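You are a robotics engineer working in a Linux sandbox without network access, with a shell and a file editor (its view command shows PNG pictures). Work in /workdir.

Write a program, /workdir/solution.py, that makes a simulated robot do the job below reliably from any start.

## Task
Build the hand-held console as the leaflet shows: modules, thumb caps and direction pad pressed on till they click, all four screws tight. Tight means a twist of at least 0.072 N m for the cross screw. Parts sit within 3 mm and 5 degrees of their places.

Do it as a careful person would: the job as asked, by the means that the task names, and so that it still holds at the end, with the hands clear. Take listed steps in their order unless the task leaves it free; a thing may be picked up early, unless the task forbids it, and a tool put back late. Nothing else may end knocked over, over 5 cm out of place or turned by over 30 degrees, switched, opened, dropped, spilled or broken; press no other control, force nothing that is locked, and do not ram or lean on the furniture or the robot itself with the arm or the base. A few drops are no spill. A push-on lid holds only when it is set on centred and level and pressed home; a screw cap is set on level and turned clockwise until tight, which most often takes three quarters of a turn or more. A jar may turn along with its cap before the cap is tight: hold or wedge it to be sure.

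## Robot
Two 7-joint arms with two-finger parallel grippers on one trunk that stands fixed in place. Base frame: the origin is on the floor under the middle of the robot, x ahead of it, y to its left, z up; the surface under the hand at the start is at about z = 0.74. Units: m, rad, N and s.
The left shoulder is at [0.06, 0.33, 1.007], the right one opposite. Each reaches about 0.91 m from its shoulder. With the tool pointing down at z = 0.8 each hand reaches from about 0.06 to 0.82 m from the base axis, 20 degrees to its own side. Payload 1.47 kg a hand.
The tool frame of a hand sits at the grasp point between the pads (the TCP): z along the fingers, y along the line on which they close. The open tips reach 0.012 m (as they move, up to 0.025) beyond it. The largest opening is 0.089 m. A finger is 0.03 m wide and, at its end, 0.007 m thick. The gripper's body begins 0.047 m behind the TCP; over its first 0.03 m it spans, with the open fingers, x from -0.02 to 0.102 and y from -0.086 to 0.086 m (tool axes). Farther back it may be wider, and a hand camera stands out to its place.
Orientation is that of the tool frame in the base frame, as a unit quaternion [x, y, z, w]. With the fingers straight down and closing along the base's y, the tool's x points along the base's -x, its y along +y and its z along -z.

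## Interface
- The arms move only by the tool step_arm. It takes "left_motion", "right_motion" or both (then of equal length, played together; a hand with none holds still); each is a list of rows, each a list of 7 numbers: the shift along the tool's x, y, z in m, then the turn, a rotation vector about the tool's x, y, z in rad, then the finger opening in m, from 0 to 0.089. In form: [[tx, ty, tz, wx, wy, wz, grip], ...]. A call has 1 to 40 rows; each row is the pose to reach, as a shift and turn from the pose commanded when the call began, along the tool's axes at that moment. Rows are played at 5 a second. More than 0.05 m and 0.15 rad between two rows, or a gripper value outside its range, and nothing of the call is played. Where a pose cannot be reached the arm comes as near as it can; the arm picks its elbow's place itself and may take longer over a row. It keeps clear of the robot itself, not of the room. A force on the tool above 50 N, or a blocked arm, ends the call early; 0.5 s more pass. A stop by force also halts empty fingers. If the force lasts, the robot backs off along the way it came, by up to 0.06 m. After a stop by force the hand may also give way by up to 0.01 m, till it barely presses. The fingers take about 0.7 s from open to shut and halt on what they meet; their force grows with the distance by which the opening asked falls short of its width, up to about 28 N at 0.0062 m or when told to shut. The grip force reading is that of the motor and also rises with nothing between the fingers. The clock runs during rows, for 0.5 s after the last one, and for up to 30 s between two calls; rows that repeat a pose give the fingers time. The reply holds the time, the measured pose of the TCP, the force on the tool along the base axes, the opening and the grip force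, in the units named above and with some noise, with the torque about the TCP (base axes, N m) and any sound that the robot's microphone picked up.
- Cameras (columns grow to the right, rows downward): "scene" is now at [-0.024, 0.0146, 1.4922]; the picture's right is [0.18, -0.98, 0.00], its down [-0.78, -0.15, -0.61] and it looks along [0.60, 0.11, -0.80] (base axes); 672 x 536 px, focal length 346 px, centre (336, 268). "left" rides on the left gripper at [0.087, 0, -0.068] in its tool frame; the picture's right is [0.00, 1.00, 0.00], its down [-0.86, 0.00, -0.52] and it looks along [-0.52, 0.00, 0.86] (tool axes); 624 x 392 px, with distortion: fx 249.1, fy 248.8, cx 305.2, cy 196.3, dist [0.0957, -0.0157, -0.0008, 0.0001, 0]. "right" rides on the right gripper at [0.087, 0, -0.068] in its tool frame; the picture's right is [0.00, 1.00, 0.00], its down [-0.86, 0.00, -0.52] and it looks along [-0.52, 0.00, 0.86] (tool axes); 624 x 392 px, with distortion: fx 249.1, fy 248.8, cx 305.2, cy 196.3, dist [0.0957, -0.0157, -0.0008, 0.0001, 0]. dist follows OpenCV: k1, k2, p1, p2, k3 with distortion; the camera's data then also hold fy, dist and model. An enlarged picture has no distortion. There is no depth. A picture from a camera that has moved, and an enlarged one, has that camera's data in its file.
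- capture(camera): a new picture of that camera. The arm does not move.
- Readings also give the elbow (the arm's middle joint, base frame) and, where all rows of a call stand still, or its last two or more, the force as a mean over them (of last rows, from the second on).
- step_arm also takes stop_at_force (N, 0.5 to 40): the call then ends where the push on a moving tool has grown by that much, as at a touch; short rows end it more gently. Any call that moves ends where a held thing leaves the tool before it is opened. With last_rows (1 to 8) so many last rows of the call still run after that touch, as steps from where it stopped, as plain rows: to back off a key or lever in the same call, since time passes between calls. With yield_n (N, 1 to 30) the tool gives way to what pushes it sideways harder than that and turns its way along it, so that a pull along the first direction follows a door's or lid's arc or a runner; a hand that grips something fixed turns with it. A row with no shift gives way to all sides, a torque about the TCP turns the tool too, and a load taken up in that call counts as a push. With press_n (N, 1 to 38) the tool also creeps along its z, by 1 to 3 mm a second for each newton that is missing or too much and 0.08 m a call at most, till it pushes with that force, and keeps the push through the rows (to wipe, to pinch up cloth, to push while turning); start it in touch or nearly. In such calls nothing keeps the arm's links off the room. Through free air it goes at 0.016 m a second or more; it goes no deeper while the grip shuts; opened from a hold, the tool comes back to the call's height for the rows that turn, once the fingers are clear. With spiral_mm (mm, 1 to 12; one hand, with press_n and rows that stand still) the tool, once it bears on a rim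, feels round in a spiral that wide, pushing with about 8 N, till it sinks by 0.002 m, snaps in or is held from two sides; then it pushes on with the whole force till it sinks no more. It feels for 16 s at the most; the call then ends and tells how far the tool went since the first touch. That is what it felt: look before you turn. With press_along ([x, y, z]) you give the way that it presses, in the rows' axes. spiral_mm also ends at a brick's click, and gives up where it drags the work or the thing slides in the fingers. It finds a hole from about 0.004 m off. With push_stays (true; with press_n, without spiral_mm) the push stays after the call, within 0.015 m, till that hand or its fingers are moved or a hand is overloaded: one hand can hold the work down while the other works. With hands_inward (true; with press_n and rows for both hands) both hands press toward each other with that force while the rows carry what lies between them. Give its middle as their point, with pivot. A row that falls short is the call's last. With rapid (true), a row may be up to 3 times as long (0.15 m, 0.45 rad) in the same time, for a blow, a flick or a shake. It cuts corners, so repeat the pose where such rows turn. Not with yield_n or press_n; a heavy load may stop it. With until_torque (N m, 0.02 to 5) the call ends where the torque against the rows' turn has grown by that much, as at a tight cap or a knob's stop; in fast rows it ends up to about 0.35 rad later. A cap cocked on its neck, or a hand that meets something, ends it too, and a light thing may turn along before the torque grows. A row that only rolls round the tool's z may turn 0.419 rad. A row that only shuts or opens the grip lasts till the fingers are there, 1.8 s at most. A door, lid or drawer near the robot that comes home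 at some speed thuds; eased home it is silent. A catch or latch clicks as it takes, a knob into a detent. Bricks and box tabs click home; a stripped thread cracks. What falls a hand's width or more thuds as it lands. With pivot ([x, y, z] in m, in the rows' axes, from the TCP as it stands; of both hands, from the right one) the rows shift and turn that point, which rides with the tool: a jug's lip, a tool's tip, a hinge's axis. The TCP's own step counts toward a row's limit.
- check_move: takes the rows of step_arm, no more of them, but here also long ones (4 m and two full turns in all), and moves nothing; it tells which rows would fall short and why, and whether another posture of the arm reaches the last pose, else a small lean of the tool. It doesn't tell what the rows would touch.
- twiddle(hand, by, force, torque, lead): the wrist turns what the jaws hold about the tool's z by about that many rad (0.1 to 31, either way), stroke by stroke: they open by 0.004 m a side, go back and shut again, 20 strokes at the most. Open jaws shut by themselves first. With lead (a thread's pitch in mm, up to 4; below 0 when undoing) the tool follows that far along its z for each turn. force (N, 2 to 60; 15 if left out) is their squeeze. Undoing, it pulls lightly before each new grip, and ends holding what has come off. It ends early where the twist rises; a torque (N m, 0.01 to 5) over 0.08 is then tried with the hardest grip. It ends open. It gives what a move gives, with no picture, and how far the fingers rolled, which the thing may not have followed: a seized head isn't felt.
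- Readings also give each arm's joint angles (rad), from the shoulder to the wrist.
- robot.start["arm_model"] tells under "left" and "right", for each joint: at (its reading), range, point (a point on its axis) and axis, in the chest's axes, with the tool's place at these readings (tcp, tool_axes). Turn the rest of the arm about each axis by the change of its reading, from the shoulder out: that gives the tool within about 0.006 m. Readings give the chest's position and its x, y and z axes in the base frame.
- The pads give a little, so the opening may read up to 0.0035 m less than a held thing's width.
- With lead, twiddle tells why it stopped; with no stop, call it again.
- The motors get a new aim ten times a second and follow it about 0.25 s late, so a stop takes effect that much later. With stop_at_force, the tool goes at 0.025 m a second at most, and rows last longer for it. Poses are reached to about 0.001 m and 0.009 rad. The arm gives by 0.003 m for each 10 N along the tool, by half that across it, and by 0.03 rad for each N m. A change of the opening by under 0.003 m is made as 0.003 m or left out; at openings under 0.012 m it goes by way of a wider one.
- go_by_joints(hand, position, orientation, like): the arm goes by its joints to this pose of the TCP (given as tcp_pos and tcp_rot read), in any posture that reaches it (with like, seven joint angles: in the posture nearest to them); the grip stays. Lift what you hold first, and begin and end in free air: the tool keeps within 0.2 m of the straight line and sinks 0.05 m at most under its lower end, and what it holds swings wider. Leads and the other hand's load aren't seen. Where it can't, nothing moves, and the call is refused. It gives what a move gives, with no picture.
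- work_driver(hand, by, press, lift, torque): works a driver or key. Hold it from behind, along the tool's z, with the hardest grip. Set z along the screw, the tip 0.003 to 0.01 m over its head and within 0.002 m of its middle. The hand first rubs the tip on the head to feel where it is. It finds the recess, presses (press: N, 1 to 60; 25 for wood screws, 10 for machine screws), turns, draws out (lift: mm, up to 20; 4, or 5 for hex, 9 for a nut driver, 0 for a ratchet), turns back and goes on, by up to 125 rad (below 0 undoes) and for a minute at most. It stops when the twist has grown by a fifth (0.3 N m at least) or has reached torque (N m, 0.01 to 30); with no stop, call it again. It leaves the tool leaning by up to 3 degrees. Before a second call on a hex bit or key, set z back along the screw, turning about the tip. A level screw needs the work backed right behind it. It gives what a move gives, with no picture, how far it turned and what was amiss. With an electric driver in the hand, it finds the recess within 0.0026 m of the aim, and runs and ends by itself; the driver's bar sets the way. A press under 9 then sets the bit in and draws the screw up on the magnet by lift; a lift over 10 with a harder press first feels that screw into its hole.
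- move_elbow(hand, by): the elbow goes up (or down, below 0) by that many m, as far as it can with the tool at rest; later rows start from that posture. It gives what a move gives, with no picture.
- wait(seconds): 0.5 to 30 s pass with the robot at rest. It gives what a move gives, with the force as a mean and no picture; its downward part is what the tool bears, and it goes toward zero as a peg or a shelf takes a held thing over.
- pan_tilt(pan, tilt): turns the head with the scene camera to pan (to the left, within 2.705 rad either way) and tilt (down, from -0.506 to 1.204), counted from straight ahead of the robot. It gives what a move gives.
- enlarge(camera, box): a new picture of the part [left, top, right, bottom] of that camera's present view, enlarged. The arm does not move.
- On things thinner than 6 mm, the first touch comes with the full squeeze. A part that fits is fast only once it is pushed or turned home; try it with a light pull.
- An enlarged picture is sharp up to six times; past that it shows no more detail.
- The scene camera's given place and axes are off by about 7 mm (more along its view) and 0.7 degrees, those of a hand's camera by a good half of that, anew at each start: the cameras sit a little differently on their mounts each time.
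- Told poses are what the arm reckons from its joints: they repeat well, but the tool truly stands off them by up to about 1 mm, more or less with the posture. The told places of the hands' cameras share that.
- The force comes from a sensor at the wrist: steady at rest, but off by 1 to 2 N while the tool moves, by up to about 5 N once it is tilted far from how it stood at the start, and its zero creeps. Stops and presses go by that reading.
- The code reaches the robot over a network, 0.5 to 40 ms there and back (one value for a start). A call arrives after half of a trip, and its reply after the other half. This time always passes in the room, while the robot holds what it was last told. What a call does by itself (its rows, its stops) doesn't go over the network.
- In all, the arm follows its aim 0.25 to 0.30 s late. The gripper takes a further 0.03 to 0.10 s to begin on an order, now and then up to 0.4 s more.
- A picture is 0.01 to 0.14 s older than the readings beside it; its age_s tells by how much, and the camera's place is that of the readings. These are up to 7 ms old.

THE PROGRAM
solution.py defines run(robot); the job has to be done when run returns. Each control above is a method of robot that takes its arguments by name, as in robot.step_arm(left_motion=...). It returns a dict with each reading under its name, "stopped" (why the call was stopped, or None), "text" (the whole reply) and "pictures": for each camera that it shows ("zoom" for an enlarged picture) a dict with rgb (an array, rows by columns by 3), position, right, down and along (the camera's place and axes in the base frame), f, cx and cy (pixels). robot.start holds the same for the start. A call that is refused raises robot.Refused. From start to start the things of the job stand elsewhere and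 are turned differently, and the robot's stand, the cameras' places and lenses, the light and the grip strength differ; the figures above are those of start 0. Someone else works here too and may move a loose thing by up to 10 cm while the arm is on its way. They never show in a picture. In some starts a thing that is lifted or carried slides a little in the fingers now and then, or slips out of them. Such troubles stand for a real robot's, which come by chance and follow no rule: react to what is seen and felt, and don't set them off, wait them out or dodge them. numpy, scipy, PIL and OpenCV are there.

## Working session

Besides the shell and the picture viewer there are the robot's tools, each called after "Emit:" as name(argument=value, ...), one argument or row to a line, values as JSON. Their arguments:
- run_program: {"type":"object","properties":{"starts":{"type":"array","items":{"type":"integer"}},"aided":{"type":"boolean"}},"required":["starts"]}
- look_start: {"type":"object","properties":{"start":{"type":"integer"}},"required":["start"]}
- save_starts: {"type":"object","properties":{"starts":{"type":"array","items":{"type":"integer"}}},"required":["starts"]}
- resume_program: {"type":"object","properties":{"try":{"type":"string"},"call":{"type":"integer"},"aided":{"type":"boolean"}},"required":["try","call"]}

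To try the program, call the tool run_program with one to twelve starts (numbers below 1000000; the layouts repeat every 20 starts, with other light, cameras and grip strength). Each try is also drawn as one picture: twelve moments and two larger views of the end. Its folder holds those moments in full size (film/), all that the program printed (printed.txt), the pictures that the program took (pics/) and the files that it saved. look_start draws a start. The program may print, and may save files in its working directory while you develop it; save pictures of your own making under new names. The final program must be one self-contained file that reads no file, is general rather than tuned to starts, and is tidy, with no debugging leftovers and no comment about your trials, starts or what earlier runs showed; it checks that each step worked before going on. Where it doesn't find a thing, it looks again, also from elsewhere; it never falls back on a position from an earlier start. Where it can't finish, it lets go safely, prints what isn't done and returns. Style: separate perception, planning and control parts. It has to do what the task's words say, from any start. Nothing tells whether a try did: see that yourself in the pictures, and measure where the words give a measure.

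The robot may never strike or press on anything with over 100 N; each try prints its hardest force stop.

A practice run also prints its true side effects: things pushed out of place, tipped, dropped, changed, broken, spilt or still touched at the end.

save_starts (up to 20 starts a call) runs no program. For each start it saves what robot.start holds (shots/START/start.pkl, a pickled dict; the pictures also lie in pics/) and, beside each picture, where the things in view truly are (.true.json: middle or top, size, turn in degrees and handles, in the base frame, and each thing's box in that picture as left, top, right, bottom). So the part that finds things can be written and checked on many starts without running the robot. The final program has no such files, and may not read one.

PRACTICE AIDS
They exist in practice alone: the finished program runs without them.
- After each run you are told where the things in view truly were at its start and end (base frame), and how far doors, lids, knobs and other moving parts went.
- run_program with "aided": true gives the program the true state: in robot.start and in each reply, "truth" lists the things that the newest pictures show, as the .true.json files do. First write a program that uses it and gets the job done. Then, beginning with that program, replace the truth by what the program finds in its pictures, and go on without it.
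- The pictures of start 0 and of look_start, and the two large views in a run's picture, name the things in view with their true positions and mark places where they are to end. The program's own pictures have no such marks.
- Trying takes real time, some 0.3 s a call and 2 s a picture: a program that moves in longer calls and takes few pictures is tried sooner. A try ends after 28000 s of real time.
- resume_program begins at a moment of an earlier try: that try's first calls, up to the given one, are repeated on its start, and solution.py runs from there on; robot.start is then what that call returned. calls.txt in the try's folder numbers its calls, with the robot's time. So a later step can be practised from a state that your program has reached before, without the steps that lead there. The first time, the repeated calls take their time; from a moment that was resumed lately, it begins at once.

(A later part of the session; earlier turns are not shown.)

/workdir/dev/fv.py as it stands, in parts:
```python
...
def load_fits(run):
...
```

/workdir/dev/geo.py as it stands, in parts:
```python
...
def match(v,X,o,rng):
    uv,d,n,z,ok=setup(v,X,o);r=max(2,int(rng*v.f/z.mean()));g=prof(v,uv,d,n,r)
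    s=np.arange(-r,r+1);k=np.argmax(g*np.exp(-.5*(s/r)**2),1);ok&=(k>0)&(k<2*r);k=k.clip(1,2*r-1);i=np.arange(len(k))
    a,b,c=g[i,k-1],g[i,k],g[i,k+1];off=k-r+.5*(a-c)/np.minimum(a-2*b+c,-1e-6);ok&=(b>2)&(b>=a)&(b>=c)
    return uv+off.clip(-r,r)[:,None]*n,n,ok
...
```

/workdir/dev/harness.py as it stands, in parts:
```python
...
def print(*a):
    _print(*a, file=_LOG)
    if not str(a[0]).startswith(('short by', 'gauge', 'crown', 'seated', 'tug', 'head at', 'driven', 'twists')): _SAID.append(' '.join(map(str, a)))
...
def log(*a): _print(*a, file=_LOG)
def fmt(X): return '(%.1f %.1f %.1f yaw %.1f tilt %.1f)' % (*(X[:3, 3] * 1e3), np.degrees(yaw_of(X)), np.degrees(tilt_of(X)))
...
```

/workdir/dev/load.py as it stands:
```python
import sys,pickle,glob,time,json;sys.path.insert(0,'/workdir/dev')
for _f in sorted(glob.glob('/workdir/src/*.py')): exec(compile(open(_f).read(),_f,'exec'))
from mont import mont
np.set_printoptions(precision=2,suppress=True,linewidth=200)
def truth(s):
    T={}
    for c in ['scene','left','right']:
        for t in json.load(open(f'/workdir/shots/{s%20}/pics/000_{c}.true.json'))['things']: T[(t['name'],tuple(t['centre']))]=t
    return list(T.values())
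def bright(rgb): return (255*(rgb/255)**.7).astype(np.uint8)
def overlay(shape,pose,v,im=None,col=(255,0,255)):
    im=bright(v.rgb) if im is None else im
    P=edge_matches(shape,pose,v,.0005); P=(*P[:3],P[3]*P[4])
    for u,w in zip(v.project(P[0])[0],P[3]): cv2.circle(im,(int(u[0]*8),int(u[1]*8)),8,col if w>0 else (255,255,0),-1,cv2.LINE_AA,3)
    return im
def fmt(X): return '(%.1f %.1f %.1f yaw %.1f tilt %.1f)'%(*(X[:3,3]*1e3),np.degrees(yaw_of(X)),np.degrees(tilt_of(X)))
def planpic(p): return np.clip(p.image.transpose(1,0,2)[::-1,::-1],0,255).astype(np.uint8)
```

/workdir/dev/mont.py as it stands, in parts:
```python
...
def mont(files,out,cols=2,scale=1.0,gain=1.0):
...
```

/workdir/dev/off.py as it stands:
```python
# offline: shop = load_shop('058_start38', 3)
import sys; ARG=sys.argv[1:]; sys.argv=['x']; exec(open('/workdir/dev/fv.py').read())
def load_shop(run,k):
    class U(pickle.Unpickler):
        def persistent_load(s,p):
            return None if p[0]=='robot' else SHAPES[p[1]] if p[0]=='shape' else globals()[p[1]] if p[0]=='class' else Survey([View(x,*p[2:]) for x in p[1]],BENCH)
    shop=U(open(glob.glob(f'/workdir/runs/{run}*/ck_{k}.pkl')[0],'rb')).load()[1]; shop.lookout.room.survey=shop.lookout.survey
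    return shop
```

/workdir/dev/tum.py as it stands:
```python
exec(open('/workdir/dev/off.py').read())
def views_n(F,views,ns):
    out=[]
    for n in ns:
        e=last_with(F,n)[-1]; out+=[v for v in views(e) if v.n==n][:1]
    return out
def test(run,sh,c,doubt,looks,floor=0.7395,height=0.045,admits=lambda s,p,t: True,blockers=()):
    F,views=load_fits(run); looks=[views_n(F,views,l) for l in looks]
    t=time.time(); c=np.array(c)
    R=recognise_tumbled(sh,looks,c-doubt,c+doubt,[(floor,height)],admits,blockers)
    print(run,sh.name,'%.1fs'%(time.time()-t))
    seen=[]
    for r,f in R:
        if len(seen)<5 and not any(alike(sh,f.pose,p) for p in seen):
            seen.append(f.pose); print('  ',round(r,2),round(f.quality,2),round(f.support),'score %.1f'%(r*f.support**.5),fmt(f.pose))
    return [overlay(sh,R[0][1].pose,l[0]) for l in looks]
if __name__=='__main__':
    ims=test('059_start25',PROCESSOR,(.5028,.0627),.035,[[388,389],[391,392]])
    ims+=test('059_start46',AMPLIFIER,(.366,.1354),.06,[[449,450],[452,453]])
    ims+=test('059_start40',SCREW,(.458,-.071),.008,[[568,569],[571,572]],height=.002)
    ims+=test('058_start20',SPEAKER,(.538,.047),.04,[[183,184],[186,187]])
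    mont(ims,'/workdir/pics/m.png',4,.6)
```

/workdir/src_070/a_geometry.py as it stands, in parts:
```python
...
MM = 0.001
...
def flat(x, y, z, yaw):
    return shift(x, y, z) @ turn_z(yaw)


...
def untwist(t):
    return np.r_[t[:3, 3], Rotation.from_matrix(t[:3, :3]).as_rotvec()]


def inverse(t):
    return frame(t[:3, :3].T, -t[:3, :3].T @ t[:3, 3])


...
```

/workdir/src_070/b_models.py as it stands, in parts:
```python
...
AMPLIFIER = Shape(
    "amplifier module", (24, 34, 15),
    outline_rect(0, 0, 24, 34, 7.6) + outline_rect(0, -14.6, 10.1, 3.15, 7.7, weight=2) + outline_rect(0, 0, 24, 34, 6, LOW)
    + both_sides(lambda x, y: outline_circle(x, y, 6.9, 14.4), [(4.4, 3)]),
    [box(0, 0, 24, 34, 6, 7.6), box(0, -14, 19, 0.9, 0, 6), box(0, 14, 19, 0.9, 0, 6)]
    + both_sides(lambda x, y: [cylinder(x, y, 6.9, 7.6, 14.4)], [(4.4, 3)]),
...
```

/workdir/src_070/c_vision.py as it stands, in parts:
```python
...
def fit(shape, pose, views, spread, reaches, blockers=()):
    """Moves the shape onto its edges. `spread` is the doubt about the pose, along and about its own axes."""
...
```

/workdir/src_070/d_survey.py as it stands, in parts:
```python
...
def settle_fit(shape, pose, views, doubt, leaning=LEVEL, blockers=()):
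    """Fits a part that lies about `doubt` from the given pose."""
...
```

```bash
cd /workdir; ./ln 071_start102 302 316 220; ./ln 071_start102 453 460 220; python3 dev/fv.py 071_start102 244 245 266 285 415 416
```

```text
TASK 5 fit the amplifier module
> install amplifier module [366s]
> bring amplifier module [366s]
> fetch amplifier module [366s]
> find amplifier module [366s]
> find_on_bench amplifier module [366s]
> candidates amplifier module [366s]
> open_bench [366s]
> inspect amplifier module (627.6 51.8 740.0 yaw 80.1 tilt 0.1) [367s]
 #242 t274 go_b r [0.59 0.48 0. 1.93 -0.02 0.36 0.02] p [582.7 20. 836.2] F [0.3 0.4 0.5] M [-70. 60. 0.] w88.8 g0 
 recognise amplifier module [243, 244] (625.4 47.9 738.3 yaw 80.0 tilt 0.2) q0.62 s125 rating 0.62 moved 
 best_turn amplifier module [245] (625.6 48.4 738.7 yaw -100.2 tilt 0.2) q0.53 s58 rating 0.53 moved [0.5 -0.05 0.4 1.48 -0.6 3139.12]
> look_over_bench [372s]
 #246 t276 go_b r [0.43 -0.04 -0.03 2.46 -0.13 0.46 0.36] p [488.8 -155.1 878.5] F [0. 0.3 0.2] M [-60. 30. -10.] w88.3 g0 
 #247 t278 go_b r [0.03 -0.55 0.01 2.73 -0.09 0.79 0.4] p [393.4 -330. 920.3] F [-0.1 0.3 0.2] M [-30. 0. 0.] w88.3 g0 
> find_on_bench amplifier module [568s]
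> candidates amplifier module [568s]
> open_bench [568s]
> inspect amplifier module (626.7 49.2 740.0 yaw 79.8 tilt 0.1) [569s]
 #413 t408 go_b l [0.45 0.35 0.01 2.15 -0.01 0.28 0.] p [578.3 74.6 834.4] F [0.4 -0.5 -0.2] M [60. 60. 10.] w88.8 g0 
 recognise amplifier module [414, 415] (625.9 47.6 738.7 yaw 80.0 tilt 0.1) q0.98 s197 rating 0.98 moved 
 best_turn amplifier module [416] (625.9 48.1 738.4 yaw 80.0 tilt 0.1) q0.98 s106 rating 0.98 moved [0.46 -0. -0.3 0.95 0.26 -0.84]
> to_seat way 1.15 left w7 gcost 0.00 to (450.4 77.9 753.7 yaw -22.4 tilt 0.3)
```

View /workdir/pics/m.png

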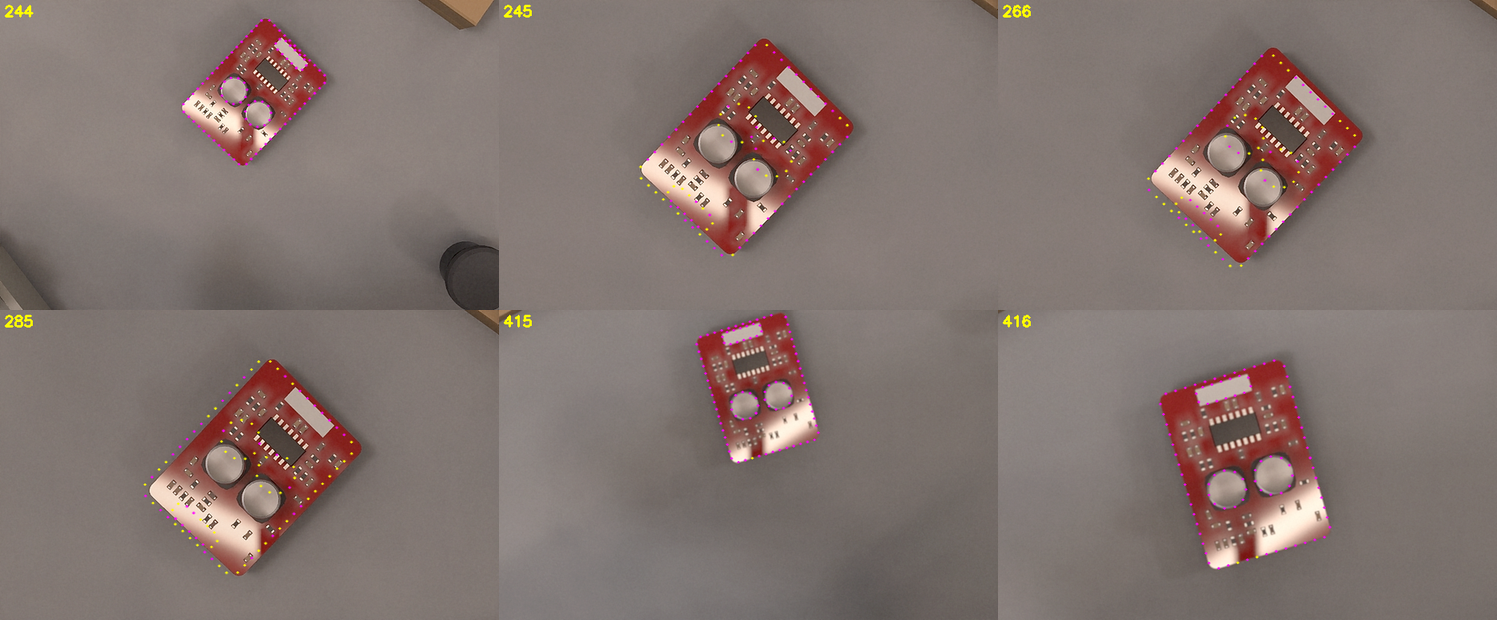

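```bash
cd /workdir; grep -n "mount" runs/071_start102/log.txt | sed -n '7p;14p' ; grep -n "best_turn\|seated" runs/071_start102/log.txt | cut -c1-150 | head -30; cat > dev/ampx.py <<'E'
exec(open('/workdir/dev/tum.py').read().split("if __name__")[0])
F,views=load_fits('071_start102')
ims=[]
for n in (244,245,266,285,416):
    V=views_n(F,views,[n]); print(n,'grain',V[0].grain, 'pixel',np.linalg.norm(V[0].eye-[.625,.048,.745])/V[0].focal*1e3)
    for z in (.735,.7385,.742):
        p=flat(.6255,.048,z,np.radians(80))
        r=settle_fit(AMPLIFIER,p,V,.00035); print('  ',z,fmt(r.pose),round(r.quality,2))
    r=fit(AMPLIFIER,flat(.6255,.048,.7385,np.radians(80)),V,[.003,.003,.01,.05,.05,.1],np.array([1.5,1,.6,.4,.4])*MM); print('   free',fmt(r.pose),round(r.quality,2))
    ims.append(overlay(AMPLIFIER,r.pose,V[0]))
mont(ims,'/workdir/pics/m.png',3,.8)
E
python3 dev/ampx.py
```

```text
51:    mount [ 3.07  0.06 -5.26  6.97 -6.93  1.6 ] (418.3 87.3 738.3 yaw -22.7 tilt 0.2) [0.21 0.82 0.24 0.48 0.35 0.21 0.23]
89:    mount [ 1.31 -0.53  0.9  -2.46  6.81 -0.6 ] (418.8 88.1 739.4 yaw -22.6 tilt 0.1) [0.6  0.26 0.16 0.25 0.71 0.1  0.09]
19:    best_turn back shell [19, 20] (418.6 90.9 733.0 yaw -22.5 tilt 0.8) q0.92 s484 rating 0.92 moved [-0.31  0.12 -0.36  0.84  2.57 -0.99]
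111:    best_turn speaker [92] (514.6 -101.6 739.7 yaw 0.0 tilt 0.0) q1.00 s60 rating 1.00 moved [-0.05  0.03  0.01 -0.06 -0.13 -0.  ]
147:    seated_fit speaker [120, 121, 123, 124] (353.3 81.5 742.3 yaw -22.6 tilt 0.1) q0.86 s219  moved [-0.47 -0.08  0.17  1.69  0.83  0.  ]
148:seated speaker [-0.47 -0.08  0.17  1.69  0.83  0.  ] 0.86
161:    best_turn speaker [128] (435.9 -84.7 739.7 yaw 0.0 tilt 0.0) q1.00 s60 rating 1.00 moved [-0.08  0.18  0.35 -0.28 -0.1   0.  ]
197:    seated_fit speaker [157, 158, 160, 161] (460.2 37.2 741.3 yaw -22.6 tilt 0.8) q0.87 s214  moved [ 0.36  0.23 -0.17 -9.64  5.11 -0.02]
198:seated speaker [ 0.36  0.23 -0.17 -9.64  5.11 -0.02] 0.87
211:    best_turn battery [165, 166] (635.5 -399.1 739.0 yaw 118.0 tilt 0.1) q1.00 s128 rating 1.00 moved [ 0.28 -0.15 -0.42  0.69 -1.41  0.96]
249:    seated_fit battery [197, 199] (421.3 94.9 742.2 yaw -22.2 tilt 0.2) q0.93 s188  moved [-0.26  0.94 -0.09  0.59 -4.54  3.77]
250:seated battery [-0.26  0.94 -0.09  0.59 -4.54  3.77] 0.93
263:    best_turn main board [203, 204] (693.5 72.3 753.3 yaw -89.8 tilt 0.1) q0.90 s706 rating 0.90 moved [ 0.03 -0.15  0.06 -3.07  0.86 -0.02]
299:    seated_fit main board [237, 238, 240, 241] (420.5 91.7 752.6 yaw -22.4 tilt 0.2) q0.90 s992  moved [ 0.42  0.42 -0.18 -0.67 -0.29  0.37]
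300:seated main board [ 0.42  0.42 -0.18 -0.67 -0.29  0.37] 0.9
313:    best_turn amplifier module [245] (625.6 48.4 738.7 yaw -100.2 tilt 0.2) q0.53 s58 rating 0.53 moved [   0.5    -0.05    0.4     1.48   -0.6  3
330:    best_turn amplifier module [266] (625.0 48.9 739.5 yaw -100.0 tilt 0.2) q0.40 s43 rating 0.40 moved [   -0.17    -0.12     0.6      0.82     0
347:    best_turn amplifier module [285] (625.7 49.8 738.7 yaw -100.0 tilt 0.2) q0.28 s31 rating 0.28 moved [    0.24     0.17    -0.46    -0.45    -0
459:    best_turn amplifier module [416] (625.9 48.1 738.4 yaw 80.0 tilt 0.1) q0.98 s106 rating 0.98 moved [ 0.46 -0.   -0.3   0.95  0.26 -0.84]
503:    seated_fit amplifier module [455, 456, 458, 459] (447.6 77.6 754.5 yaw -22.5 tilt 0.9) q0.98 s425  moved [-0.11  0.    0.23 -6.06 14.67  3.12]
504:seated amplifier module [-0.11  0.    0.23 -6.06 14.67  3.12] 0.98
520:    best_turn processor module [466] (525.9 -262.8 739.6 yaw 144.1 tilt 0.2) q0.98 s142 rating 0.98 moved [ 0.03 -0.11  0.15 -0.34 -1.16  0.11]
610:    seated_fit processor module [545, 546, 548, 549] (395.6 99.5 755.2 yaw -22.5 tilt 0.3) q0.82 s474  moved [-0.45 -0.02  0.26 -4.23 -4.12  4.14]
611:seated processor module [-0.45 -0.02  0.26 -4.23 -4.12  4.14] 0.82
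629:    best_turn screen [558, 559] (679.4 261.2 752.3 yaw 90.3 tilt 0.3) q0.97 s200 rating 0.97 moved [-0.14  0.02  0.56  1.96  1.1   2.16]
665:    seated_fit screen [594, 595, 597, 598] (417.1 89.9 769.2 yaw -22.5 tilt 0.3) q0.93 s224  moved [-0.03  0.   -0.75  3.75  2.64  1.87]
666:seated screen [-0.03  0.   -0.75  3.75  2.64  1.87] 0.93
679:    best_turn front shell [602, 603, 604] (494.0 369.4 738.3 yaw -47.2 tilt 0.3) q0.87 s313 rating 0.87 moved [ 0.19  0.06  0.37 -0.36 -0.15 -0.64
716:    seated_fit front shell [640, 641, 643, 644] (416.6 85.4 753.0 yaw -22.6 tilt 0.0) q0.85 s821  moved [-0.17 -0.13  0.01 -1.6   0.9   3.43]
717:seated front shell [-0.17 -0.13  0.01 -1.6   0.9   3.43] 0.85
737:    best_turn screw [661] (477.4 -198.5 739.7 yaw -171.3 tilt 0.0) q1.11 s49 rating 1.11 moved [ 0.21 -0.13  0.05  0.    0.   -7.08]
795:    seated_fit screw [710, 711, 713, 714] (297.2 84.6 788.8 yaw -22.6 tilt 2.3) q0.88 s151  moved [  0.43  -0.23   1.33 -33.4  -25.3    0.04]
244 grain 0.40987467765808105 pixel 0.22325358457389977
   0.735 (625.4 47.9 737.7 yaw 79.9 tilt 0.2) 1.0
   0.7385 (625.4 47.9 738.3 yaw 80.0 tilt 0.2) 1.0
   0.742 (625.4 48.0 738.9 yaw 80.0 tilt 0.1) 1.0
   free (625.5 47.9 738.2 yaw 80.0 tilt 0.7) 1.0
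245 grain 0.42491957545280457 pixel 0.15309636282722935
   0.735 (625.8 48.0 734.4 yaw 80.0 tilt 0.3) 0.58
   0.7385 (625.5 48.4 738.7 yaw 79.6 tilt 0.1) 0.5
   0.742 (626.2 48.3 741.7 yaw 79.8 tilt 0.0) 0.82
   free (626.5 48.3 739.3 yaw 80.0 tilt 1.0) 1.0
266 grain 0.4294246435165405 pixel 0.1537321696239775
   0.735 (625.7 48.4 734.5 yaw 80.0 tilt 0.3) 0.54
   0.7385 (625.7 48.0 738.3 yaw 80.6 tilt 0.1) 0.21
   0.742 (625.2 48.1 741.7 yaw 79.7 tilt 0.0) 0.17
   free (626.5 48.7 739.5 yaw 80.0 tilt 1.1) 1.0
285 grain 0.4422895312309265 pixel 0.1536250629219997
   0.735 (625.7 48.5 734.3 yaw 80.0 tilt 0.2) 0.56
   0.7385 (625.3 48.1 738.3 yaw 80.0 tilt 0.1) 0.2
   0.742 (626.0 48.5 742.1 yaw 80.0 tilt 0.2) 0.71
   free (626.4 48.6 739.2 yaw 79.9 tilt 0.7) 0.99
416 grain 0.40973126888275146 pixel 0.15298508277633896
   0.735 (625.5 47.9 733.8 yaw 80.2 tilt 0.2) 0.5
   0.7385 (625.9 48.1 738.3 yaw 80.0 tilt 0.1) 0.98
   0.742 (625.9 48.1 739.0 yaw 79.9 tilt 0.1) 0.98
   free (625.9 48.1 738.3 yaw 80.0 tilt 0.1) 0.98
```

```bash
cd /workdir; cat > dev/drift.py <<'E'
exec(open('/workdir/dev/tum.py').read().split("if __name__")[0])
F,views=load_fits('071_start102')
for ns in ((243,244,245),(264,265,266),(414,415,416),(464,465,466),(556,557,558,559)):
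    out=[]
    for n in ns:
        try: V=views_n(F,views,[n])[0]
        except Exception: continue
        out.append((n,V))
    for n,V in out: print(n,untwist(inverse(out[0][1].told)@V.told)*1e3,V.picture.get('age_s'),round(V.focal),V.centre)
    print()
for n in (243,244,245):
    V=views_n(F,views,[n]); r=fit(AMPLIFIER,flat(.6255,.048,.7385,np.radians(80)),V,[.003,.003,.0001,.0001,.0001,.1],np.array([2,1.5,1,.6,.4,.4])*MM); print(n,fmt(r.pose),r.quality)
E
python3 dev/drift.py
```

```text
Traceback (most recent call last):
  File "/workdir/dev/drift.py", line 9, in <module>
    for n,V in out: print(n,untwist(inverse(out[0][1].told)@V.told)*1e3,V.picture.get('age_s'),round(V.focal),V.centre)
                                                                        ^^^^^^^^^
AttributeError: 'View' object has no attribute 'picture'
```

```bash
cd /workdir; sed -i "s/V.picture.get('age_s'),//" dev/drift.py; python3 dev/drift.py; ls runs/071_start102/pics | sed -n 1,5p; cat runs/071_start102/pics/*243*.json runs/071_start102/pics/*245*.json| tr -d ' \n' | cut -c1-1200
```

```text
243 [0. 0. 0. 0. 0. 0.] 835 [322.8 456.1]
244 [ 0.05  0.56  0.5  -0.5   0.15 -0.2 ] 820 [322.7 240.6]
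245 [ 0.28  1.15 -0.61  3.16  1.1  -1.  ] 1204 [318.7 372.4]

264 [0. 0. 0. 0. 0. 0.] 834 [325.  462.6]
265 [-0.39  0.22  0.04  0.49 -0.19 -0.47] 819 [324.6 246.6]
266 [-0.53 -0.32 -0.87  3.38 -0.5   1.56] 1197 [336.2 384.5]

414 [0. 0. 0. 0. 0. 0.] 904 [324.1 465.9]
415 [ 0.22  0.02 -0.1   0.22 -0.03  0.29] 890 [323.8 240.6]
416 [ 0.27  0.36 -0.24  0.82 -0.62  1.14] 1242 [312.6 394.3]

464 [0. 0. 0. 0. 0. 0.] 725 [321.2 447.1]
465 [ 0.07 -0.05 -0.11  0.29  0.16  0.26] 710 [320.9 221.6]
466 [ 0.33  0.42 -0.23  0.92  0.13  1.62] 1193 [332.2 404.8]

556 [0. 0. 0. 0. 0. 0.] 408 [327.5 274.1]
557 [-0.1   0.01  0.    0.09 -0.34  1.53] 408 [327.5 266.7]
558 [-0.9   0.09  0.02 -0.95 -1.4   6.78] 920 [321.8 343.8]
559 [-0.88  0.17  0.13 -1.   -1.39  6.63] 918 [321.7 325.9]

243 (626.2 48.4 738.5 yaw 79.8 tilt 0.0) 1.0
244 (625.4 48.0 738.5 yaw 80.0 tilt 0.0) 1.0
245 (626.4 48.3 738.5 yaw 79.9 tilt 0.0) 1.0
000_left.json
000_left.png
000_right.json
000_right.png
000_scene.jsoncat: 'runs/071_start102/pics/*243*.json': No such file or directory
cat: 'runs/071_start102/pics/*245*.json': No such file or directory
```

```bash
cd /workdir; python3 - <<'E'
import re,glob
for d in sorted(glob.glob('runs/071_*')+glob.glob('runs/059_*')+glob.glob('runs/058_*')):
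    out=[]
    for l in open(d+'/log.txt'):
        m=re.match(r'\s+held_fit (.*?) \[.*q([\d.]+) .*moved \[(.*)\]',l)
        if m:
            v=[float(x) for x in m[3].split()]
            if max(map(abs,v[:3]))>1.8 and 'screwdriver' not in m[1]: out.append('%s(%.0f %.0f %.0f q%s)'%(m[1][:7],*v[:3],m[2][1:]))
        if 'slipped' in l and l.startswith('setback'): out.append('SLIP-'+l.split()[2])
    print(d[5:],' '.join(out))
E
```

```text
058_start20 SLIP-speaker
058_start21 screw(2 0 -0 q.90) thumb c(5 -0 -1 q.85)
058_start22 
058_start33 
058_start34 
058_start35 
058_start36 SLIP-battery amplifi(-2 -0 -0 q.82) amplifi(-3 0 -0 q.92)
058_start37 
058_start38 
058_start39 front s(2 0 -1 q.62) thumb c(4 -0 -0 q.87)
058_start47 battery(-1 2 1 q.56) SLIP-direction
058_start49 
059_start24 
059_start25 SLIP-processor
059_start40 amplifi(5 1 0 q.73) SLIP-screw
059_start41 
059_start42 thumb c(4 -0 -1 q.89)
059_start43 SLIP-screw SLIP-screw SLIP-screwdriver
059_start46 battery(2 -0 3 q.89) SLIP-amplifier
059_start53 
059_start56 
059_start57 thumb c(5 -0 -1 q.88)
059_start58 main bo(0 2 0 q.93) screw(2 0 -0 q.78)
059_start69 
071_start100 
071_start101 thumb c(4 -0 0 q.94)
071_start102 SLIP-processor
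071_start103 SLIP-front
071_start104 SLIP-battery SLIP-main SLIP-screen SLIP-screen SLIP-screen
071_start105 SLIP-battery amplifi(3 -0 0 q.73) SLIP-screen screen(2 3 0 q.69) SLIP-screen SLIP-screwdriver
071_start106 
071_start107 SLIP-battery screen(1 -0 4 q.00) SLIP-direction
071_start108 SLIP-front SLIP-screw screw(-2 -0 -1 q.78) thumb c(5 0 -2 q.85)
071_start109 screw(9 2 2 q.67) thumb c(4 -0 -1 q.95)
071_start110 
071_start111 screw(-2 -0 -0 q.83)
```

```bash
cd /workdir; ls; wc -l src/*; cat mk
```

```text
__pycache__
dev
ev
lg
ln
mk
pics
runs
shots
sm
solution.py
src
src_058
src_059
src_060
src_062
src_070
start0
   100 src/a_geometry.py
   313 src/b_models.py
   325 src/c_vision.py
   402 src/d_survey.py
   610 src/e_planning.py
   350 src/f_control.py
   826 src/g_job.py
  2926 total
#!/bin/bash
cd /workdir
if [ -n "$1" ]; then cat src/*.py dev/harness.py dev/$1.py > solution.py; else cat src/*.py > solution.py; fi
python3 -m py_compile solution.py && (python3 -m pyflakes solution.py 2>/dev/null | grep -v redefinition | head)
```

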